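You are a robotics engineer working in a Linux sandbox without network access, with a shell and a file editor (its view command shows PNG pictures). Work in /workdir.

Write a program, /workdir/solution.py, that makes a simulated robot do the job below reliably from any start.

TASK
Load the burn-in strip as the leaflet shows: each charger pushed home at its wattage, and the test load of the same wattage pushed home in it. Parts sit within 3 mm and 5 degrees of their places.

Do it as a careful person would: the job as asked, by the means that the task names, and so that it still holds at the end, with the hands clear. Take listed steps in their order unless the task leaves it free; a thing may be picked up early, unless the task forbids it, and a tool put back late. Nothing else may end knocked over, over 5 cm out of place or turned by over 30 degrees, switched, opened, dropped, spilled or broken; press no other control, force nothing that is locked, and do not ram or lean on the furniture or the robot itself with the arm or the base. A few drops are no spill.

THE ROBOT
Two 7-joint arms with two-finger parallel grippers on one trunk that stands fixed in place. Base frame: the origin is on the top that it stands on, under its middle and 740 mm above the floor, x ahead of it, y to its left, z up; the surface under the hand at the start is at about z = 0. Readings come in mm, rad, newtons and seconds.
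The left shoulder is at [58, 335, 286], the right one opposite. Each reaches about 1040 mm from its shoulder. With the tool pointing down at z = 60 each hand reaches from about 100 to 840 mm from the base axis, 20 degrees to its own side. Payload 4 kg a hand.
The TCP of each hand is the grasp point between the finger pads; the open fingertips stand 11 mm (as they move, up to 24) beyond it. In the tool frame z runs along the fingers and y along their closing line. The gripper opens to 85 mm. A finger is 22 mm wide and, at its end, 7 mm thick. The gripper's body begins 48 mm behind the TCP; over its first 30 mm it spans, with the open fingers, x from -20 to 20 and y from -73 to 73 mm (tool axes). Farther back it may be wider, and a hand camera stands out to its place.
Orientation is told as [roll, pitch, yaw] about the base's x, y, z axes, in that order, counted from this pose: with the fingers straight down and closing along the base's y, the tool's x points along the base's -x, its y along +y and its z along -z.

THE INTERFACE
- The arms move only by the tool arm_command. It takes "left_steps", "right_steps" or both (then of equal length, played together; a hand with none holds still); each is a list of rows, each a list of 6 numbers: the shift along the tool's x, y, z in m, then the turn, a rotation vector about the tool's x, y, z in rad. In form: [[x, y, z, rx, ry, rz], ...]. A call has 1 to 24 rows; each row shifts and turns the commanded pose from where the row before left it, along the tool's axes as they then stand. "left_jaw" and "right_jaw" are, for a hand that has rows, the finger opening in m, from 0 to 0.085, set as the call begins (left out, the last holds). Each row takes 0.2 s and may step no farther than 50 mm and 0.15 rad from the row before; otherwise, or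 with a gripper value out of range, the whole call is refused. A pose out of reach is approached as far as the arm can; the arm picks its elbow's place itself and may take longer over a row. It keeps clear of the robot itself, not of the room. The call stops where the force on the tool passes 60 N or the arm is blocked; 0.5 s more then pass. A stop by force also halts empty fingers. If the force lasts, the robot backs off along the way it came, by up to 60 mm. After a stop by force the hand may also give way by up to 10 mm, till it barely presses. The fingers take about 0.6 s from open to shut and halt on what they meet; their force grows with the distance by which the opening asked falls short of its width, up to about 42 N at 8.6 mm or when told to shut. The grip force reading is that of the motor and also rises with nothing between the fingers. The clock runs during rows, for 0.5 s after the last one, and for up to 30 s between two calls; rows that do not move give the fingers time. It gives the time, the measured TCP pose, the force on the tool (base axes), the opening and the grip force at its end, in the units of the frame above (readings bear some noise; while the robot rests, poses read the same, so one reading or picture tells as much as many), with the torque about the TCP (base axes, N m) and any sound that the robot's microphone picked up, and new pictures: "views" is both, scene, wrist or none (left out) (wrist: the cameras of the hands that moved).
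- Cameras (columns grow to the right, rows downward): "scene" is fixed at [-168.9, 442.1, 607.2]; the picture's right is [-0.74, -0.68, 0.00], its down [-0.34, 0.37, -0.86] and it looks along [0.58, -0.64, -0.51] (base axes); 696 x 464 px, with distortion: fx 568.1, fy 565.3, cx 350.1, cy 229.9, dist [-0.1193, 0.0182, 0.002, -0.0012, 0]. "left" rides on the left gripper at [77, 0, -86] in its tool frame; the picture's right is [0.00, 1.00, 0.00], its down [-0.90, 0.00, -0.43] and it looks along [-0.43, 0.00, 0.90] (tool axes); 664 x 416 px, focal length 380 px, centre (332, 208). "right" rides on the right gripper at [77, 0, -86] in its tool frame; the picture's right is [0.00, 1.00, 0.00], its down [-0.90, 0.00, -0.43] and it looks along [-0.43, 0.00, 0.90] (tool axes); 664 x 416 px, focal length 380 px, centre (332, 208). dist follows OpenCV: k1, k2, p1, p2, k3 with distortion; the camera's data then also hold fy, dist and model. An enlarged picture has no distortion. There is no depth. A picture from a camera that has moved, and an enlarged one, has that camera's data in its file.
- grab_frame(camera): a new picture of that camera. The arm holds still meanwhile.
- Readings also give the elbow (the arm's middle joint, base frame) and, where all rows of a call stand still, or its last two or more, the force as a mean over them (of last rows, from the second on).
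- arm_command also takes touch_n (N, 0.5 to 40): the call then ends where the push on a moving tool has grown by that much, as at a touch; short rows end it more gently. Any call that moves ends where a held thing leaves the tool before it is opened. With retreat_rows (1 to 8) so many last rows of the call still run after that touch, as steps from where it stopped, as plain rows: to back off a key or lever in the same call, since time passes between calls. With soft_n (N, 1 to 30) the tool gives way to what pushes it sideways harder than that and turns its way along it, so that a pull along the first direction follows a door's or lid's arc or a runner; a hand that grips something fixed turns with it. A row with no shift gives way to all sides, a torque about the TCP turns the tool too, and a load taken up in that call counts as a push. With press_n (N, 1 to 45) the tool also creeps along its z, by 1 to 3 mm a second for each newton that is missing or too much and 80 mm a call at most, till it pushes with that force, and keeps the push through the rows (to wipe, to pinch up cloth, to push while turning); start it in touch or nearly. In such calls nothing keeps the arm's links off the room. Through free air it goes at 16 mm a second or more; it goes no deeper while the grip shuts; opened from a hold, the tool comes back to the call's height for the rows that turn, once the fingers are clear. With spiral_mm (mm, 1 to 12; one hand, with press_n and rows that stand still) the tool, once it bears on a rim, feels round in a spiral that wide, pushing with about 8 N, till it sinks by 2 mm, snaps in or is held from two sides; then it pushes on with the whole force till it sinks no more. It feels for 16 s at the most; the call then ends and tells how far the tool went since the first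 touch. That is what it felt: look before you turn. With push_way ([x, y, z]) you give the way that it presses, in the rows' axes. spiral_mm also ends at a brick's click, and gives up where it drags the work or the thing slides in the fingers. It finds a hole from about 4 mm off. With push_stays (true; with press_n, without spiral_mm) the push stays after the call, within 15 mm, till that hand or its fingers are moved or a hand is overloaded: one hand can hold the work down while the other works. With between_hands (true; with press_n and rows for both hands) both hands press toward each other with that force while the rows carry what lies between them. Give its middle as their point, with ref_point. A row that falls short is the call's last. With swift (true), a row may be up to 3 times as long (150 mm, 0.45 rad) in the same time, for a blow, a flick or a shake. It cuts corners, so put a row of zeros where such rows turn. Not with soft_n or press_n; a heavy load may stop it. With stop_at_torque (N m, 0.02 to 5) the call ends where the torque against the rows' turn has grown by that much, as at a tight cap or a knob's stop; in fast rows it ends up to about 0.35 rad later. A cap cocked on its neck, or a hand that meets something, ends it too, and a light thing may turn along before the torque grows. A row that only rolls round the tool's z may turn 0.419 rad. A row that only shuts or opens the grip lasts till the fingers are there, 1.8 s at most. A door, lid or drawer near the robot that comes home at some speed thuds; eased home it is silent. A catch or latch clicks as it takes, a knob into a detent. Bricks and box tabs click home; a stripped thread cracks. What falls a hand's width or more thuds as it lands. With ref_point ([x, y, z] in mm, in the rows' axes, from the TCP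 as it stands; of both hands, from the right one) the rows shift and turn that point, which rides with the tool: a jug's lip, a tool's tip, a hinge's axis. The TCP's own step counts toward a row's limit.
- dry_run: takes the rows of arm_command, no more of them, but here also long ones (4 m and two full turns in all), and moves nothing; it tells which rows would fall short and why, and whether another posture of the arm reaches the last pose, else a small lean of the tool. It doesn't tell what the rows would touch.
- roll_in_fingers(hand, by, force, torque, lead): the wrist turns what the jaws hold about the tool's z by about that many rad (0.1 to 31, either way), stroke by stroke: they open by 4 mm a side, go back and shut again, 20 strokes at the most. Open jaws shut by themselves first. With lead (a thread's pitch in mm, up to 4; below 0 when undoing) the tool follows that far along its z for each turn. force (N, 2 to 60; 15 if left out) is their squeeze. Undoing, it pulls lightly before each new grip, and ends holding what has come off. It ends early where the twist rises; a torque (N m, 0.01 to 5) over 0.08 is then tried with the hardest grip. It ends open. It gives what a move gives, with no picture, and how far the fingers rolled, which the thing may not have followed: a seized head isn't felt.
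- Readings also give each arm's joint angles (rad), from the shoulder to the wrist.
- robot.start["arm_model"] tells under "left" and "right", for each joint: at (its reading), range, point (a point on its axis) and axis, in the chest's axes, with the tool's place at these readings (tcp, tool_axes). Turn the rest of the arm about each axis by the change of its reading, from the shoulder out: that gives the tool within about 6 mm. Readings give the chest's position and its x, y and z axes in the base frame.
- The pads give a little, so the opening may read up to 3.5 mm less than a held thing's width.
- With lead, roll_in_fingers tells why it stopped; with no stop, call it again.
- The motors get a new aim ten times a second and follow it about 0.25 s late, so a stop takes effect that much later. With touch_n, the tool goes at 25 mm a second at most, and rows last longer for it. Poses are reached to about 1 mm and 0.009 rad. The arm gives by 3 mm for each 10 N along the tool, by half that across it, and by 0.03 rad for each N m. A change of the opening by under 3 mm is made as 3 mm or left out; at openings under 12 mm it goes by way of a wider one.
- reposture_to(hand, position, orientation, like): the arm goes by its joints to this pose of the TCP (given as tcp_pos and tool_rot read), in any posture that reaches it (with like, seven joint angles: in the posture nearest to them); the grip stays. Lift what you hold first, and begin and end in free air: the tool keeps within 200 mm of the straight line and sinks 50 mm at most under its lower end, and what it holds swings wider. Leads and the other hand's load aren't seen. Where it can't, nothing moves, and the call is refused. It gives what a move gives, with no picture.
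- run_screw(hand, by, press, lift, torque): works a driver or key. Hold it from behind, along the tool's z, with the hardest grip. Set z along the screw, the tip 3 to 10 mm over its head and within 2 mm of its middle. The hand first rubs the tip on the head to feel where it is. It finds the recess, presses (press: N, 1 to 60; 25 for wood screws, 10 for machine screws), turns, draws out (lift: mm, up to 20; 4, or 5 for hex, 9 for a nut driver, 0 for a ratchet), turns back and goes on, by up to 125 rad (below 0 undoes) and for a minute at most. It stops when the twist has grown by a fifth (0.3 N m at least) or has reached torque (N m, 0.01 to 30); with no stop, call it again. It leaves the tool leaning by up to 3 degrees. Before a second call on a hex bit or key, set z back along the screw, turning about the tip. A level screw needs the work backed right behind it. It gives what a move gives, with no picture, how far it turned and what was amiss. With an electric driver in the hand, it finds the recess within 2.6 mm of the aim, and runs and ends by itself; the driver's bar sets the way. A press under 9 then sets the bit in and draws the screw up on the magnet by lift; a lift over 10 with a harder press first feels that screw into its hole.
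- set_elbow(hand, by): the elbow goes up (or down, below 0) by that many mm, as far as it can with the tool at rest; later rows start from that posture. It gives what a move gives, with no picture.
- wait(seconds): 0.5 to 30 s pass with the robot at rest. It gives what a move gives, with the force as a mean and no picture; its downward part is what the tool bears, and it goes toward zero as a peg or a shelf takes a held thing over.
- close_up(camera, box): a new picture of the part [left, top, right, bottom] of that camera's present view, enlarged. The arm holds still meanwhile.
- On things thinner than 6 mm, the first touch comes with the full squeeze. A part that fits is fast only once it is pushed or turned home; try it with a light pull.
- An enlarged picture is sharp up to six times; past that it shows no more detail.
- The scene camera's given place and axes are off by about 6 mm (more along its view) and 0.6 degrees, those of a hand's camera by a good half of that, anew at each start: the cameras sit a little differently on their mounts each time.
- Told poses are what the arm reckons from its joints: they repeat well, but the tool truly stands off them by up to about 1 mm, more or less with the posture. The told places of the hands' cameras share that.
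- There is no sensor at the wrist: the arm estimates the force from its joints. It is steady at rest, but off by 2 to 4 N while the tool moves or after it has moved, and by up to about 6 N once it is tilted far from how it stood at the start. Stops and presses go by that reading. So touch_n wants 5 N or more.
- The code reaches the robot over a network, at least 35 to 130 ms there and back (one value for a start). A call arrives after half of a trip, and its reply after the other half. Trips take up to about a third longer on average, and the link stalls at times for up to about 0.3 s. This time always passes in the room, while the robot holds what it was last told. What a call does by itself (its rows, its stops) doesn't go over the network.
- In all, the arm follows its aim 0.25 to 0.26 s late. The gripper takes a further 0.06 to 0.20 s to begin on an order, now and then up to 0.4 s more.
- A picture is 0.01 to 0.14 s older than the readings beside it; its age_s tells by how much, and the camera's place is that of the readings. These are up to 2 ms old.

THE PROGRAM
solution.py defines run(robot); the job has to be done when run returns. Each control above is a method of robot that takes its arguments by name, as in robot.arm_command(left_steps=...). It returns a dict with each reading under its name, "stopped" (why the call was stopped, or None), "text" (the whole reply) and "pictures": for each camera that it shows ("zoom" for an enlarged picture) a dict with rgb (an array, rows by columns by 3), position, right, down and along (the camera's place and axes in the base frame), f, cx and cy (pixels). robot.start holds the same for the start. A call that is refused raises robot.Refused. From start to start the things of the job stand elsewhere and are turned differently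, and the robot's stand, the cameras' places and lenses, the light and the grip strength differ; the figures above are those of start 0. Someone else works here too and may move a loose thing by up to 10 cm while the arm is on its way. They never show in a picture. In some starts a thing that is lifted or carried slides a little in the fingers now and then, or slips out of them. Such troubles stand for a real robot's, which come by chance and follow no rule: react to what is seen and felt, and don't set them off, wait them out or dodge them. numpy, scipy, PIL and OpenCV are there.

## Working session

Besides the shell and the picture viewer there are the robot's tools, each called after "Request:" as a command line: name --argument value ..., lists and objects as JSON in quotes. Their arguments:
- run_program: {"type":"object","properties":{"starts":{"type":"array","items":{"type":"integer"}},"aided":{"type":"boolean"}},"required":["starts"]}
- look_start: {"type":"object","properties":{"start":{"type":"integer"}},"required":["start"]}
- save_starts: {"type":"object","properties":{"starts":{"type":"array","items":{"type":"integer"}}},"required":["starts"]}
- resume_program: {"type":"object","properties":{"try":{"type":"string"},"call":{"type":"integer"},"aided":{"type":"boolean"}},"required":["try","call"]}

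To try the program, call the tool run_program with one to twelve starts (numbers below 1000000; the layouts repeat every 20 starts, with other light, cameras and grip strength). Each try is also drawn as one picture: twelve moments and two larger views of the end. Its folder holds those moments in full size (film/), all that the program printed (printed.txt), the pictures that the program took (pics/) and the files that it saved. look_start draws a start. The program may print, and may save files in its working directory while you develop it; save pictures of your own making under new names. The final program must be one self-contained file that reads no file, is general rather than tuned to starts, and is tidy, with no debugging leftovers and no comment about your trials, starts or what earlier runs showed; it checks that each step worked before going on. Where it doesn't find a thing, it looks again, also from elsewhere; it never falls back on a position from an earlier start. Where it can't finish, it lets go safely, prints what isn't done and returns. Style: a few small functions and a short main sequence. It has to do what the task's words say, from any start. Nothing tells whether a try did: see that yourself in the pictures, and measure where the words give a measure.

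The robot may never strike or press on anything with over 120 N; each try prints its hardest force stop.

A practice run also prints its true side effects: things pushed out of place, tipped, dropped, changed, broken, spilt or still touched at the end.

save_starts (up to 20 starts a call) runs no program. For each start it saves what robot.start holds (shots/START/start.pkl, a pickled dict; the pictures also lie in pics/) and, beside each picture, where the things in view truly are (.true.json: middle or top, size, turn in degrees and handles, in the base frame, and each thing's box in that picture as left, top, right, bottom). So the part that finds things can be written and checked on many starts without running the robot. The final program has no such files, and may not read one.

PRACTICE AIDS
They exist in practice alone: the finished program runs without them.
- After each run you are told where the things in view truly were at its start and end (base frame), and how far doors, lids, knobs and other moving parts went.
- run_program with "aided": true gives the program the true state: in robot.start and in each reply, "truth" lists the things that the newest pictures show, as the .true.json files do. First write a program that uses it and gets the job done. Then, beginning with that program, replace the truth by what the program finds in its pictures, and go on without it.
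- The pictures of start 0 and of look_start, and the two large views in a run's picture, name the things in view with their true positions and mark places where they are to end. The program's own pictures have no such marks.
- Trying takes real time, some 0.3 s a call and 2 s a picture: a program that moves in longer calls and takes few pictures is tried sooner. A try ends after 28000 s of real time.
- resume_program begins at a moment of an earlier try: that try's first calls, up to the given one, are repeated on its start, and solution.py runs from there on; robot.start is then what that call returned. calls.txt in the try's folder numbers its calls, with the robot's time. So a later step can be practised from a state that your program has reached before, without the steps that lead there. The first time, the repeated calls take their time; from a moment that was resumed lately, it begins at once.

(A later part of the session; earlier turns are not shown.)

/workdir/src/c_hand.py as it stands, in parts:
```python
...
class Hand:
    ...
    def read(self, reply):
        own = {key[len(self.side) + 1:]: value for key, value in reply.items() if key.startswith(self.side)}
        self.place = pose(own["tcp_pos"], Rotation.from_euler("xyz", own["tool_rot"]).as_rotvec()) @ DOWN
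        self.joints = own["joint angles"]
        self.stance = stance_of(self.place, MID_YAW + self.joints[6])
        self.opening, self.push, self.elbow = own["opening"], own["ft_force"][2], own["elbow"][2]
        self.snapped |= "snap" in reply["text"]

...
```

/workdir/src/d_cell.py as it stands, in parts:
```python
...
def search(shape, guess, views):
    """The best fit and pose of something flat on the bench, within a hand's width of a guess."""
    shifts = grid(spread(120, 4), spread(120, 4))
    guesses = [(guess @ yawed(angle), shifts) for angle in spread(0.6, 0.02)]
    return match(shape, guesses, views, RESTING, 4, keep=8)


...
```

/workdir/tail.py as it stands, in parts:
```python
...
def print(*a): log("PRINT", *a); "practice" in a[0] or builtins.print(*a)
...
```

Request:
run_program --starts '[112,113,114,115,116,117,118,119,103,105,107,110]'

```text
start 112: the program ran to its end; ended at 566 s after 465 calls; force stops 0; side effects: none; picture: runs/020_start112/film.png
truly, at the start (base frame, mm): white charger middle [262.0, 45.0, 44.0], turned -90.0 degrees; gold test load middle [262.0, -154.0, 41.0], turned -90.0 degrees; black charger middle [262.0, 225.0, 44.0], turned -90.0 degrees; red test load middle [262.0, -322.0, 41.0], turned -90.0 degrees; blue charger middle [262.0, -15.0, 44.0], turned -90.0 degrees; silver test load middle [262.0, -98.0, 41.0], turned -90.0 degrees; pink charger middle [262.0, 105.0, 44.0], turned -90.0 degrees; purple test load middle [262.0, -266.0, 41.0], turned -90.0 degrees; green charger middle [262.0, 165.0, 44.0], turned -90.0 degrees; orange test load middle [262.0, -210.0, 41.0], turned -90.0 degrees; burn-in strip middle [388.0, -50.0, 33.0], turned -90.0 degrees; burn-in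 pallet middle [330.0, -50.0, 16.0], turned -90.0 degrees; blue t-shirt middle [306.0, 553.0, 44.0], its own corners (two of the hem, then the upper outer ends) [[213.0, 545.0, 3.0], [317.0, 571.0, 2.0], [226.0, 428.0, 12.0], [238.0, 612.0, 1.0]], the middle of its top edge [416.0, 522.0, 4.0], 12% lying open; burn-in leaflet middle [618.0, -75.0, 133.0], turned -94.0 degrees
truly, at the end (base frame, mm): white charger middle [398.0, 72.0, 67.0], turned -90.0 degrees; gold test load middle [398.0, 72.0, 113.0], turned -90.0 degrees; black charger middle [398.0, 12.0, 67.0], turned -90.0 degrees; red test load middle [398.0, 12.0, 113.0], turned -89.0 degrees; blue charger middle [398.0, -48.0, 67.0], turned -90.0 degrees; silver test load middle [398.0, -48.0, 113.0], turned -90.0 degrees; pink charger middle [398.0, -108.0, 67.0], turned -90.0 degrees; purple test load middle [398.0, -108.0, 113.0], turned -90.0 degrees; green charger middle [398.0, -168.0, 67.0], turned -90.0 degrees; orange test load middle [398.0, -168.0, 113.0], turned -90.0 degrees; burn-in strip middle [390.0, -48.0, 33.0], turned -90.0 degrees; burn-in pallet middle [331.0, -49.0, 16.0], turned -90.0 degrees; blue t-shirt middle [306.0, 553.0, 44.0], its own corners (two of the hem, then the upper outer ends) [[213.0, 545.0, 3.0], [317.0, 571.0, 2.0], [226.0, 428.0, 12.0], [238.0, 612.0, 1.0]], the middle of its top edge [416.0, 522.0, 4.0], 12% lying open; burn-in leaflet middle [618.0, -75.0, 133.0], turned -94.0 degrees
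20 W red test load: it slipped out of the fingers
All chargers and test loads are home.

start 113: the program ran to its end; ended at 475 s after 410 calls; force stops 0; side effects: none; picture: runs/020_start113/film.png
truly, at the start (base frame, mm): white charger middle [262.0, -105.0, 44.0], turned -90.0 degrees; gold test load middle [262.0, -304.0, 41.0], turned -90.0 degrees; black charger middle [262.0, 75.0, 44.0], turned -90.0 degrees; red test load middle [262.0, -472.0, 41.0], turned -90.0 degrees; blue charger middle [262.0, -165.0, 44.0], turned -90.0 degrees; silver test load middle [262.0, -248.0, 41.0], turned -90.0 degrees; pink charger middle [262.0, -45.0, 44.0], turned -90.0 degrees; purple test load middle [262.0, -416.0, 41.0], turned -90.0 degrees; green charger middle [262.0, 15.0, 44.0], turned -90.0 degrees; orange test load middle [262.0, -360.0, 41.0], turned -90.0 degrees; burn-in strip middle [388.0, -200.0, 33.0], turned -90.0 degrees; burn-in leaflet middle [596.0, -180.0, 133.0], turned -98.0 degrees; burn-in pallet middle [330.0, -200.0, 16.0], turned -90.0 degrees
truly, at the end (base frame, mm): white charger middle [397.0, -79.0, 67.0], turned -89.0 degrees; gold test load middle [397.0, -79.0, 113.0], turned -90.0 degrees; black charger middle [398.0, -139.0, 67.0], turned -90.0 degrees; red test load middle [398.0, -139.0, 113.0], turned -90.0 degrees; blue charger middle [397.0, -199.0, 67.0], turned -90.0 degrees; silver test load middle [398.0, -199.0, 113.0], turned -90.0 degrees; pink charger middle [398.0, -259.0, 67.0], turned -90.0 degrees; purple test load middle [398.0, -259.0, 113.0], turned -90.0 degrees; green charger middle [398.0, -319.0, 67.0], turned -90.0 degrees; orange test load middle [398.0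, -319.0, 113.0], turned -90.0 degrees; blue t-shirt middle [307.0, 403.0, 44.0], its own corners (two of the hem, then the upper outer ends) [[213.0, 395.0, 3.0], [317.0, 421.0, 2.0], [226.0, 278.0, 12.0], [239.0, 462.0, 1.0]], the middle of its top edge [416.0, 372.0, 4.0], 12% lying open; burn-in strip middle [389.0, -199.0, 33.0], turned -90.0 degrees; burn-in pallet middle [331.0, -200.0, 16.0], turned -90.0 degrees; burn-in leaflet middle [596.0, -180.0, 133.0], turned -98.0 degrees
All chargers and test loads are home.

start 114: the program ran to its end; ended at 490 s after 425 calls; force stops 0; side effects: none; picture: runs/020_start114/film.png
truly, at the start (base frame, mm): white charger middle [262.0, -55.0, 44.0], turned -90.0 degrees; gold test load middle [262.0, -254.0, 41.0], turned -90.0 degrees; black charger middle [262.0, 125.0, 44.0], turned -90.0 degrees; red test load middle [262.0, -422.0, 41.0], turned -90.0 degrees; blue charger middle [262.0, -115.0, 44.0], turned -90.0 degrees; silver test load middle [262.0, -198.0, 41.0], turned -90.0 degrees; pink charger middle [262.0, 5.0, 44.0], turned -90.0 degrees; purple test load middle [262.0, -366.0, 41.0], turned -90.0 degrees; green charger middle [262.0, 65.0, 44.0], turned -90.0 degrees; orange test load middle [262.0, -310.0, 41.0], turned -90.0 degrees; burn-in leaflet middle [565.0, -155.0, 133.0], turned -89.0 degrees; burn-in strip middle [388.0, -150.0, 33.0], turned -90.0 degrees; burn-in pallet middle [330.0, -150.0, 16.0], turned -90.0 degrees; parts bin middle [625.0, -600.0, 63.0], turned -90.0 degrees; blue t-shirt middle [307.0, 453.0, 44.0], its own corners (two of the hem, then the upper outer ends) [[213.0, 445.0, 3.0], [317.0, 471.0, 2.0], [226.0, 328.0, 12.0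], [239.0, 512.0, 1.0]], the middle of its top edge [416.0, 421.0, 4.0], 12% lying open
truly, at the end (base frame, mm): white charger middle [397.0, -29.0, 67.0], turned -90.0 degrees; gold test load middle [397.0, -29.0, 113.0], turned -89.0 degrees; black charger middle [398.0, -89.0, 67.0], turned -90.0 degrees; red test load middle [398.0, -89.0, 113.0], turned -90.0 degrees; blue charger middle [398.0, -149.0, 67.0], turned -90.0 degrees; silver test load middle [398.0, -149.0, 113.0], turned -90.0 degrees; pink charger middle [398.0, -209.0, 67.0], turned -90.0 degrees; purple test load middle [398.0, -209.0, 113.0], turned -90.0 degrees; green charger middle [398.0, -269.0, 67.0], turned -90.0 degrees; orange test load middle [398.0, -269.0, 113.0], turned -90.0 degrees; blue t-shirt middle [307.0, 453.0, 44.0], its own corners (two of the hem, then the upper outer ends) [[213.0, 445.0, 3.0], [317.0, 471.0, 2.0], [226.0, 328.0, 12.0], [239.0, 512.0, 1.0]], the middle of its top edge [416.0, 421.0, 4.0], 12% lying open; burn-in strip middle [389.0, -149.0, 33.0], turned -90.0 degrees; burn-in pallet middle [331.0, -150.0, 16.0], turned -90.0 degrees; burn-in leaflet middle [565.0, -155.0, 133.0], turned -89.0 degrees
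All chargers and test loads are home.

start 115: the program ran to its end; ended at 482 s after 415 calls; force stops 0; side effects: none; picture: runs/020_start115/film.png
truly, at the start (base frame, mm): white charger middle [262.0, -55.0, 44.0], turned -90.0 degrees; gold test load middle [262.0, -254.0, 41.0], turned -90.0 degrees; black charger middle [262.0, 125.0, 44.0], turned -90.0 degrees; red test load middle [262.0, -422.0, 41.0], turned -90.0 degrees; blue charger middle [262.0, -115.0, 44.0], turned -90.0 degrees; silver test load middle [262.0, -198.0, 41.0], turned -90.0 degrees; pink charger middle [262.0, 5.0, 44.0], turned -90.0 degrees; purple test load middle [262.0, -366.0, 41.0], turned -90.0 degrees; green charger middle [262.0, 65.0, 44.0], turned -90.0 degrees; orange test load middle [262.0, -310.0, 41.0], turned -90.0 degrees; burn-in leaflet middle [593.0, -219.0, 133.0], turned -91.0 degrees; burn-in strip middle [388.0, -150.0, 33.0], turned -90.0 degrees; burn-in pallet middle [330.0, -150.0, 16.0], turned -90.0 degrees; blue t-shirt middle [306.0, 453.0, 44.0], its own corners (two of the hem, then the upper outer ends) [[213.0, 445.0, 3.0], [317.0, 471.0, 2.0], [226.0, 328.0, 12.0], [239.0, 512.0, 1.0]], the middle of its top edge [416.0, 422.0, 4.0], 12% lying open; parts bin middle [625.0, -600.0, 63.0], turned -90.0 degrees
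truly, at the end (base frame, mm): white charger middle [397.0, -29.0, 67.0], turned -90.0 degrees; gold test load middle [397.0, -29.0, 113.0], turned -90.0 degrees; black charger middle [397.0, -89.0, 67.0], turned -90.0 degrees; red test load middle [397.0, -89.0, 113.0], turned -90.0 degrees; blue charger middle [397.0, -149.0, 67.0], turned -90.0 degrees; silver test load middle [397.0, -149.0, 113.0], turned -90.0 degrees; pink charger middle [397.0, -209.0, 67.0], turned -90.0 degrees; purple test load middle [397.0, -209.0, 113.0], turned -90.0 degrees; green charger middle [397.0, -269.0, 67.0], turned -90.0 degrees; orange test load middle [397.0, -268.0, 113.0], turned -90.0 degrees; blue t-shirt middle [306.0, 453.0, 44.0], its own corners (two of the hem, then the upper outer ends) [[213.0, 445.0, 3.0], [317.0, 471.0, 2.0], [226.0, 328.0, 12.0], [239.0, 512.0, 1.0]], the middle of its top edge [416.0, 422.0, 4.0], 12% lying open; burn-in strip middle [389.0, -149.0, 33.0], turned -90.0 degrees; burn-in pallet middle [331.0, -149.0, 16.0], turned -90.0 degrees; burn-in leaflet middle [593.0, -219.0, 133.0], turned -91.0 degrees
All chargers and test loads are home.

start 116: the program ran to its end; ended at 489 s after 417 calls; force stops 0; side effects: none; picture: runs/020_start116/film.png
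truly, at the start (base frame, mm): white charger middle [262.0, -55.0, 44.0], turned -90.0 degrees; gold test load middle [262.0, -254.0, 41.0], turned -90.0 degrees; black charger middle [262.0, 125.0, 44.0], turned -90.0 degrees; red test load middle [262.0, -422.0, 41.0], turned -90.0 degrees; blue charger middle [262.0, -115.0, 44.0], turned -90.0 degrees; silver test load middle [262.0, -198.0, 41.0], turned -90.0 degrees; pink charger middle [262.0, 5.0, 44.0], turned -90.0 degrees; purple test load middle [262.0, -366.0, 41.0], turned -90.0 degrees; green charger middle [262.0, 65.0, 44.0], turned -90.0 degrees; orange test load middle [262.0, -310.0, 41.0], turned -90.0 degrees; burn-in leaflet middle [568.0, -97.0, 133.0], turned -90.0 degrees; burn-in strip middle [388.0, -150.0, 33.0], turned -90.0 degrees; burn-in pallet middle [330.0, -150.0, 16.0], turned -90.0 degrees
truly, at the end (base frame, mm): white charger middle [397.0, -29.0, 67.0], turned -90.0 degrees; gold test load middle [397.0, -29.0, 113.0], turned -90.0 degrees; black charger middle [397.0, -89.0, 67.0], turned -90.0 degrees; red test load middle [397.0, -89.0, 113.0], turned -90.0 degrees; blue charger middle [398.0, -149.0, 67.0], turned -90.0 degrees; silver test load middle [398.0, -149.0, 113.0], turned -90.0 degrees; pink charger middle [398.0, -209.0, 67.0], turned -90.0 degrees; purple test load middle [398.0, -209.0, 113.0], turned -90.0 degrees; green charger middle [398.0, -269.0, 67.0], turned -90.0 degrees; orange test load middle [398.0, -268.0, 113.0], turned -90.0 degrees; blue t-shirt middle [306.0, 453.0, 44.0], its own corners (two of the hem, then the upper outer ends) [[213.0, 445.0, 3.0], [317.0, 471.0, 2.0], [226.0, 328.0, 12.0], [239.0, 512.0, 1.0]], the middle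 of its top edge [416.0, 422.0, 4.0], 12% lying open; burn-in strip middle [389.0, -149.0, 33.0], turned -90.0 degrees; burn-in pallet middle [331.0, -149.0, 16.0], turned -90.0 degrees; burn-in leaflet middle [568.0, -97.0, 133.0], turned -90.0 degrees
All chargers and test loads are home.

start 117: the program ran to its end; ended at 486 s after 413 calls; force stops 0; side effects: none; picture: runs/020_start117/film.png
truly, at the start (base frame, mm): white charger middle [262.0, -105.0, 44.0], turned -90.0 degrees; gold test load middle [262.0, -304.0, 41.0], turned -90.0 degrees; black charger middle [262.0, 75.0, 44.0], turned -90.0 degrees; red test load middle [262.0, -472.0, 41.0], turned -90.0 degrees; blue charger middle [262.0, -165.0, 44.0], turned -90.0 degrees; silver test load middle [262.0, -248.0, 41.0], turned -90.0 degrees; pink charger middle [262.0, -45.0, 44.0], turned -90.0 degrees; purple test load middle [262.0, -416.0, 41.0], turned -90.0 degrees; green charger middle [262.0, 15.0, 44.0], turned -90.0 degrees; orange test load middle [262.0, -360.0, 41.0], turned -90.0 degrees; burn-in leaflet middle [595.0, -253.0, 133.0], turned -83.0 degrees; burn-in strip middle [388.0, -200.0, 33.0], turned -90.0 degrees; burn-in pallet middle [330.0, -200.0, 16.0], turned -90.0 degrees
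truly, at the end (base frame, mm): white charger middle [397.0, -80.0, 67.0], turned -90.0 degrees; gold test load middle [397.0, -79.0, 113.0], turned -90.0 degrees; black charger middle [398.0, -140.0, 67.0], turned -90.0 degrees; red test load middle [398.0, -139.0, 113.0], turned -90.0 degrees; blue charger middle [398.0, -200.0, 67.0], turned -90.0 degrees; silver test load middle [398.0, -199.0, 113.0], turned -90.0 degrees; pink charger middle [398.0, -260.0, 67.0], turned -90.0 degrees; purple test load middle [398.0, -259.0, 113.0], turned -90.0 degrees; green charger middle [398.0, -320.0, 67.0], turned -90.0 degrees; orange test load middle [398.0, -319.0, 113.0], turned -90.0 degrees; blue t-shirt middle [307.0, 403.0, 44.0], its own corners (two of the hem, then the upper outer ends) [[213.0, 395.0, 3.0], [317.0, 421.0, 2.0], [226.0, 278.0, 12.0], [239.0, 462.0, 1.0]], the middle of its top edge [416.0, 372.0, 4.0], 12% lying open; burn-in strip middle [389.0, -200.0, 33.0], turned -90.0 degrees; burn-in pallet middle [331.0, -200.0, 16.0], turned -90.0 degrees; burn-in leaflet middle [595.0, -253.0, 133.0], turned -83.0 degrees
All chargers and test loads are home.

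start 118: the program ran to its end; ended at 474 s after 412 calls; force stops 0; side effects: none; picture: runs/020_start118/film.png
truly, at the start (base frame, mm): white charger middle [262.0, -55.0, 44.0], turned -90.0 degrees; gold test load middle [262.0, -254.0, 41.0], turned -90.0 degrees; black charger middle [262.0, 125.0, 44.0], turned -90.0 degrees; red test load middle [262.0, -422.0, 41.0], turned -90.0 degrees; blue charger middle [262.0, -115.0, 44.0], turned -90.0 degrees; silver test load middle [262.0, -198.0, 41.0], turned -90.0 degrees; pink charger middle [262.0, 5.0, 44.0], turned -90.0 degrees; purple test load middle [262.0, -366.0, 41.0], turned -90.0 degrees; green charger middle [262.0, 65.0, 44.0], turned -90.0 degrees; orange test load middle [262.0, -310.0, 41.0], turned -90.0 degrees; burn-in leaflet middle [591.0, -121.0, 133.0], turned -86.0 degrees; burn-in strip middle [388.0, -150.0, 33.0], turned -90.0 degrees; burn-in pallet middle [330.0, -150.0, 16.0], turned -90.0 degrees; blue t-shirt middle [306.0, 453.0, 44.0], its own corners (two of the hem, then the upper outer ends) [[213.0, 445.0, 3.0], [317.0, 471.0, 2.0], [226.0, 328.0, 12.0], [239.0, 512.0, 1.0]], the middle of its top edge [416.0, 422.0, 4.0], 12% lying open
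truly, at the end (base frame, mm): white charger middle [397.0, -29.0, 67.0], turned -90.0 degrees; gold test load middle [397.0, -29.0, 113.0], turned -90.0 degrees; black charger middle [397.0, -89.0, 67.0], turned -90.0 degrees; red test load middle [397.0, -89.0, 113.0], turned -90.0 degrees; blue charger middle [397.0, -149.0, 67.0], turned -90.0 degrees; silver test load middle [397.0, -149.0, 113.0], turned -90.0 degrees; pink charger middle [397.0, -209.0, 67.0], turned -90.0 degrees; purple test load middle [397.0, -209.0, 113.0], turned -90.0 degrees; green charger middle [397.0, -269.0, 67.0], turned -90.0 degrees; orange test load middle [397.0, -269.0, 113.0], turned -90.0 degrees; blue t-shirt middle [306.0, 453.0, 44.0], its own corners (two of the hem, then the upper outer ends) [[213.0, 445.0, 3.0], [317.0, 471.0, 2.0], [226.0, 328.0, 12.0], [239.0, 512.0, 1.0]], the middle of its top edge [416.0, 422.0, 4.0], 12% lying open; burn-in strip middle [389.0, -149.0, 33.0], turned -90.0 degrees; burn-in pallet middle [330.0, -149.0, 16.0], turned -90.0 degrees; burn-in leaflet middle [591.0, -121.0, 133.0], turned -86.0 degrees
All chargers and test loads are home.

start 119: the program ran to its end; ended at 482 s after 425 calls; force stops 0; side effects: none; picture: runs/020_start119/film.png
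truly, at the start (base frame, mm): white charger middle [262.0, 45.0, 44.0], turned -90.0 degrees; black charger middle [262.0, 225.0, 44.0], turned -90.0 degrees; blue charger middle [262.0, -15.0, 44.0], turned -90.0 degrees; silver test load middle [262.0, -98.0, 41.0], turned -90.0 degrees; pink charger middle [262.0, 105.0, 44.0], turned -90.0 degrees; green charger middle [262.0, 165.0, 44.0], turned -90.0 degrees; burn-in leaflet middle [616.0, -25.0, 133.0], turned -91.0 degrees; burn-in strip middle [388.0, -50.0, 33.0], turned -90.0 degrees; blue t-shirt middle [306.0, 553.0, 44.0], its own corners (two of the hem, then the upper outer ends) [[213.0, 545.0, 3.0], [317.0, 571.0, 2.0], [226.0, 428.0, 12.0], [238.0, 612.0, 1.0]], the middle of its top edge [416.0, 522.0, 4.0], 12% lying open; burn-in pallet middle [330.0, -50.0, 16.0], turned -90.0 degrees
truly, at the end (base frame, mm): white charger middle [398.0, 72.0, 67.0], turned -90.0 degrees; gold test load middle [398.0, 72.0, 113.0], turned -90.0 degrees; black charger middle [398.0, 12.0, 67.0], turned -90.0 degrees; red test load middle [398.0, 12.0, 113.0], turned -90.0 degrees; blue charger middle [398.0, -48.0, 67.0], turned -90.0 degrees; silver test load middle [398.0, -48.0, 113.0], turned -90.0 degrees; pink charger middle [398.0, -108.0, 67.0], turned -90.0 degrees; purple test load middle [398.0, -108.0, 113.0], turned -90.0 degrees; green charger middle [398.0, -168.0, 67.0], turned -90.0 degrees; orange test load middle [398.0, -168.0, 113.0], turned -90.0 degrees; burn-in strip middle [390.0, -48.0, 33.0], turned -90.0 degrees; burn-in pallet middle [331.0, -49.0, 16.0], turned -90.0 degrees; blue t-shirt middle [306.0, 553.0, 44.0], its own corners (two of the hem, then the upper outer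 ends) [[213.0, 545.0, 3.0], [317.0, 571.0, 2.0], [226.0, 428.0, 12.0], [238.0, 612.0, 1.0]], the middle of its top edge [416.0, 522.0, 4.0], 12% lying open; burn-in leaflet middle [616.0, -25.0, 133.0], turned -91.0 degrees
All chargers and test loads are home.

start 103: the program ran to its end; ended at 502 s after 419 calls; force stops 0; side effects: none; picture: runs/020_start103/film.png
truly, at the start (base frame, mm): white charger middle [262.0, -55.0, 44.0], turned -90.0 degrees; gold test load middle [262.0, -254.0, 41.0], turned -90.0 degrees; black charger middle [262.0, 125.0, 44.0], turned -90.0 degrees; red test load middle [262.0, -422.0, 41.0], turned -90.0 degrees; blue charger middle [262.0, -115.0, 44.0], turned -90.0 degrees; silver test load middle [262.0, -198.0, 41.0], turned -90.0 degrees; pink charger middle [262.0, 5.0, 44.0], turned -90.0 degrees; purple test load middle [262.0, -366.0, 41.0], turned -90.0 degrees; green charger middle [262.0, 65.0, 44.0], turned -90.0 degrees; orange test load middle [262.0, -310.0, 41.0], turned -90.0 degrees; burn-in leaflet middle [583.0, -158.0, 133.0], turned -95.0 degrees; burn-in strip middle [388.0, -150.0, 33.0], turned -90.0 degrees; parts bin middle [625.0, -600.0, 63.0], turned -90.0 degrees; burn-in pallet middle [330.0, -150.0, 16.0], turned -90.0 degrees; blue t-shirt middle [307.0, 453.0, 44.0], its own corners (two of the hem, then the upper outer ends) [[213.0, 445.0, 3.0], [317.0, 471.0, 2.0], [226.0, 328.0, 12.0], [239.0, 512.0, 1.0]], the middle of its top edge [416.0, 421.0, 4.0], 12% lying open
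truly, at the end (base frame, mm): white charger middle [397.0, -29.0, 67.0], turned -90.0 degrees; gold test load middle [397.0, -29.0, 113.0], turned -89.0 degrees; black charger middle [397.0, -89.0, 67.0], turned -90.0 degrees; red test load middle [397.0, -89.0, 113.0], turned -90.0 degrees; blue charger middle [397.0, -149.0, 67.0], turned -90.0 degrees; silver test load middle [397.0, -149.0, 113.0], turned -90.0 degrees; pink charger middle [397.0, -209.0, 67.0], turned -90.0 degrees; purple test load middle [397.0, -209.0, 113.0], turned -90.0 degrees; green charger middle [397.0, -269.0, 67.0], turned -90.0 degrees; orange test load middle [397.0, -269.0, 113.0], turned -90.0 degrees; blue t-shirt middle [307.0, 453.0, 44.0], its own corners (two of the hem, then the upper outer ends) [[213.0, 445.0, 3.0], [317.0, 471.0, 2.0], [226.0, 328.0, 12.0], [239.0, 512.0, 1.0]], the middle of its top edge [416.0, 421.0, 4.0], 12% lying open; burn-in strip middle [389.0, -149.0, 33.0], turned -90.0 degrees; burn-in pallet middle [331.0, -149.0, 16.0], turned -90.0 degrees; burn-in leaflet middle [583.0, -158.0, 133.0], turned -95.0 degrees
All chargers and test loads are home.

start 105: the program ran to its end; ended at 494 s after 426 calls; force stops 0; side effects: none; picture: runs/020_start105/film.png
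truly, at the start (base frame, mm): white charger middle [212.0, -5.0, 44.0], turned -90.0 degrees; gold test load middle [212.0, -204.0, 41.0], turned -90.0 degrees; black charger middle [212.0, 175.0, 44.0], turned -90.0 degrees; red test load middle [212.0, -372.0, 41.0], turned -90.0 degrees; blue charger middle [212.0, -65.0, 44.0], turned -90.0 degrees; silver test load middle [212.0, -148.0, 41.0], turned -90.0 degrees; pink charger middle [212.0, 55.0, 44.0], turned -90.0 degrees; purple test load middle [212.0, -316.0, 41.0], turned -90.0 degrees; green charger middle [212.0, 115.0, 44.0], turned -90.0 degrees; orange test load middle [212.0, -260.0, 41.0], turned -90.0 degrees; burn-in strip middle [338.0, -100.0, 33.0], turned -90.0 degrees; burn-in leaflet middle [560.0, -53.0, 133.0], turned -90.0 degrees; burn-in pallet middle [280.0, -100.0, 16.0], turned -90.0 degrees
truly, at the end (base frame, mm): white charger middle [347.0, 21.0, 67.0], turned -90.0 degrees; gold test load middle [347.0, 22.0, 113.0], turned -90.0 degrees; black charger middle [347.0, -39.0, 67.0], turned -90.0 degrees; red test load middle [347.0, -38.0, 113.0], turned -90.0 degrees; blue charger middle [348.0, -99.0, 67.0], turned -90.0 degrees; silver test load middle [348.0, -98.0, 113.0], turned -90.0 degrees; pink charger middle [347.0, -159.0, 67.0], turned -90.0 degrees; purple test load middle [347.0, -158.0, 113.0], turned -90.0 degrees; green charger middle [348.0, -218.0, 67.0], turned -90.0 degrees; orange test load middle [347.0, -218.0, 113.0], turned -90.0 degrees; burn-in strip middle [339.0, -99.0, 33.0], turned -90.0 degrees; burn-in pallet middle [281.0, -99.0, 16.0], turned -90.0 degrees; blue t-shirt middle [256.0, 503.0, 44.0], its own corners (two of the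 hem, then the upper outer ends) [[163.0, 495.0, 3.0], [267.0, 521.0, 2.0], [176.0, 378.0, 12.0], [188.0, 562.0, 1.0]], the middle of its top edge [366.0, 471.0, 4.0], 12% lying open; burn-in leaflet middle [560.0, -53.0, 133.0], turned -90.0 degrees
All chargers and test loads are home.

start 107: the program ran to its end; ended at 488 s after 423 calls; force stops 0; side effects: none; picture: runs/020_start107/film.png
truly, at the start (base frame, mm): white charger middle [262.0, -55.0, 44.0], turned -90.0 degrees; gold test load middle [262.0, -254.0, 41.0], turned -90.0 degrees; black charger middle [262.0, 125.0, 44.0], turned -90.0 degrees; red test load middle [262.0, -422.0, 41.0], turned -90.0 degrees; blue charger middle [262.0, -115.0, 44.0], turned -90.0 degrees; silver test load middle [262.0, -198.0, 41.0], turned -90.0 degrees; pink charger middle [262.0, 5.0, 44.0], turned -90.0 degrees; purple test load middle [262.0, -366.0, 41.0], turned -90.0 degrees; green charger middle [262.0, 65.0, 44.0], turned -90.0 degrees; orange test load middle [262.0, -310.0, 41.0], turned -90.0 degrees; burn-in leaflet middle [589.0, -110.0, 133.0], turned -86.0 degrees; burn-in strip middle [388.0, -150.0, 33.0], turned -90.0 degrees; burn-in pallet middle [330.0, -150.0, 16.0], turned -90.0 degrees; parts bin middle [625.0, -600.0, 63.0], turned -90.0 degrees
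truly, at the end (base frame, mm): white charger middle [397.0, -29.0, 67.0], turned -90.0 degrees; gold test load middle [397.0, -29.0, 113.0], turned -89.0 degrees; black charger middle [397.0, -89.0, 67.0], turned -90.0 degrees; red test load middle [397.0, -89.0, 113.0], turned -90.0 degrees; blue charger middle [398.0, -149.0, 67.0], turned -90.0 degrees; silver test load middle [398.0, -149.0, 113.0], turned -90.0 degrees; pink charger middle [398.0, -209.0, 67.0], turned -90.0 degrees; purple test load middle [398.0, -209.0, 113.0], turned -90.0 degrees; green charger middle [398.0, -269.0, 67.0], turned -90.0 degrees; orange test load middle [398.0, -269.0, 113.0], turned -90.0 degrees; blue t-shirt middle [306.0, 453.0, 44.0], its own corners (two of the hem, then the upper outer ends) [[213.0, 445.0, 3.0], [317.0, 471.0, 2.0], [226.0, 328.0, 12.0], [239.0, 512.0, 1.0]], the middle of its top edge [416.0, 422.0, 4.0], 12% lying open; burn-in strip middle [389.0, -149.0, 33.0], turned -90.0 degrees; burn-in pallet middle [331.0, -149.0, 16.0], turned -90.0 degrees; burn-in leaflet middle [589.0, -110.0, 133.0], turned -86.0 degrees
All chargers and test loads are home.

start 110: the program ran to its end; ended at 466 s after 411 calls; force stops 0; side effects: none; picture: runs/020_start110/film.png
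truly, at the start (base frame, mm): white charger middle [262.0, -55.0, 44.0], turned -90.0 degrees; gold test load middle [262.0, -254.0, 41.0], turned -90.0 degrees; black charger middle [262.0, 125.0, 44.0], turned -90.0 degrees; red test load middle [262.0, -422.0, 41.0], turned -90.0 degrees; blue charger middle [262.0, -115.0, 44.0], turned -90.0 degrees; silver test load middle [262.0, -198.0, 41.0], turned -90.0 degrees; pink charger middle [262.0, 5.0, 44.0], turned -90.0 degrees; purple test load middle [262.0, -366.0, 41.0], turned -90.0 degrees; green charger middle [262.0, 65.0, 44.0], turned -90.0 degrees; orange test load middle [262.0, -310.0, 41.0], turned -90.0 degrees; burn-in strip middle [388.0, -150.0, 33.0], turned -90.0 degrees; burn-in leaflet middle [605.0, -212.0, 133.0], turned -92.0 degrees; burn-in pallet middle [330.0, -150.0, 16.0], turned -90.0 degrees; blue t-shirt middle [307.0, 453.0, 44.0], its own corners (two of the hem, then the upper outer ends) [[213.0, 445.0, 3.0], [317.0, 471.0, 2.0], [226.0, 328.0, 12.0], [239.0, 512.0, 1.0]], the middle of its top edge [416.0, 421.0, 4.0], 12% lying open
truly, at the end (base frame, mm): white charger middle [397.0, -29.0, 67.0], turned -90.0 degrees; gold test load middle [397.0, -29.0, 113.0], turned -90.0 degrees; black charger middle [397.0, -89.0, 67.0], turned -90.0 degrees; red test load middle [397.0, -89.0, 113.0], turned -90.0 degrees; blue charger middle [397.0, -149.0, 67.0], turned -90.0 degrees; silver test load middle [397.0, -149.0, 113.0], turned -90.0 degrees; pink charger middle [397.0, -209.0, 67.0], turned -90.0 degrees; purple test load middle [398.0, -208.0, 113.0], turned -90.0 degrees; green charger middle [397.0, -269.0, 67.0], turned -90.0 degrees; orange test load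 middle [397.0, -268.0, 113.0], turned -90.0 degrees; blue t-shirt middle [307.0, 453.0, 44.0], its own corners (two of the hem, then the upper outer ends) [[213.0, 445.0, 3.0], [317.0, 471.0, 2.0], [226.0, 328.0, 12.0], [239.0, 512.0, 1.0]], the middle of its top edge [416.0, 421.0, 4.0], 12% lying open; burn-in strip middle [389.0, -149.0, 33.0], turned -90.0 degrees; burn-in pallet middle [331.0, -149.0, 16.0], turned -90.0 degrees; burn-in leaflet middle [605.0, -212.0, 133.0], turned -92.0 degrees
All chargers and test loads are home.
```

```bash
cd /workdir && python3 - <<'EOF'
import re,glob,numpy as np,collections
sc=collections.defaultdict(list)
for f in sorted(glob.glob('runs/020_*/out.txt')):
    t=open(f).read()
    F=[abs(float(m.split()[2])) for m in re.findall(r' F \[(.*?)\]',t)]
    off=np.array([[float(x) for x in m.split()] for m in re.findall(r'RELEASE .*?\[(.*?)\]',t)])
    for tag,shape,s in re.findall(r'match (\w+) (\w+) views \[.*?\] (\d\.\d\d)',t): sc[tag,shape].append(float(s))
    print(f[9:17],'snaps',len(re.findall(r'PUSH True snap True',t)),'of',t.count('PUSH '),'miss',t.count('LOWER_IN False'),'maxF %.0f'%max(F),'off',np.abs(off).max(0).round(1),'untwist',t.count('reposture_to'),re.search(r'END real \d+',t)[0])
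for k,v in sc.items(): print(k,len(v),'min %.2f med %.2f'%(min(v),np.median(v)))
EOF
```

```text
start103 snaps 10 of 10 miss 0 maxF 34 off [1.3 2.7 0.9] untwist 1 END real 1479
start105 snaps 10 of 10 miss 1 maxF 34 off [1.6 3.5 0.8] untwist 0 END real 1096
start107 snaps 10 of 10 miss 0 maxF 35 off [2.3 4.2 0.9] untwist 1 END real 1421
start110 snaps 10 of 10 miss 0 maxF 34 off [2.  3.  0.9] untwist 0 END real 1185
start112 snaps 10 of 10 miss 0 maxF 34 off [1.8 2.9 0.9] untwist 0 END real 1534
start113 snaps 10 of 10 miss 0 maxF 35 off [1.6 2.5 0.6] untwist 0 END real 1347
start114 snaps 10 of 10 miss 0 maxF 35 off [1.8 4.  0.6] untwist 1 END real 1284
start115 snaps 10 of 10 miss 0 maxF 35 off [1.6 2.7 0.7] untwist 1 END real 1334
start116 snaps 10 of 10 miss 0 maxF 35 off [1.6 2.8 0.6] untwist 0 END real 1393
start117 snaps 10 of 10 miss 0 maxF 36 off [1.6 2.9 1. ] untwist 0 END real 1284
start118 snaps 10 of 10 miss 0 maxF 34 off [1.9 3.2 0.7] untwist 0 END real 1387
start119 snaps 10 of 10 miss 0 maxF 35 off [1.9 3.1 0.7] untwist 0 END real 1487
('first_sight', 'STRIP') 12 min 0.64 med 0.83
('calibrate', 'STRIP') 84 min 0.67 med 0.88
('search', 'PALLET') 13 min 0.63 med 0.68
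('survey', 'BOARD') 12 min 0.88 med 0.92
('sight', 'CHARGER') 180 min 0.78 med 0.94
('pose_in_hand', 'CHARGER') 121 min 0.87 med 0.94
('sight', 'LOAD') 121 min 0.83 med 0.90
('pose_in_hand', 'LOAD') 120 min 0.84 med 0.93
('search', 'STRIP') 1 min 0.83 med 0.83
('examine', 'LOAD') 2 min 0.77 med 0.77
```

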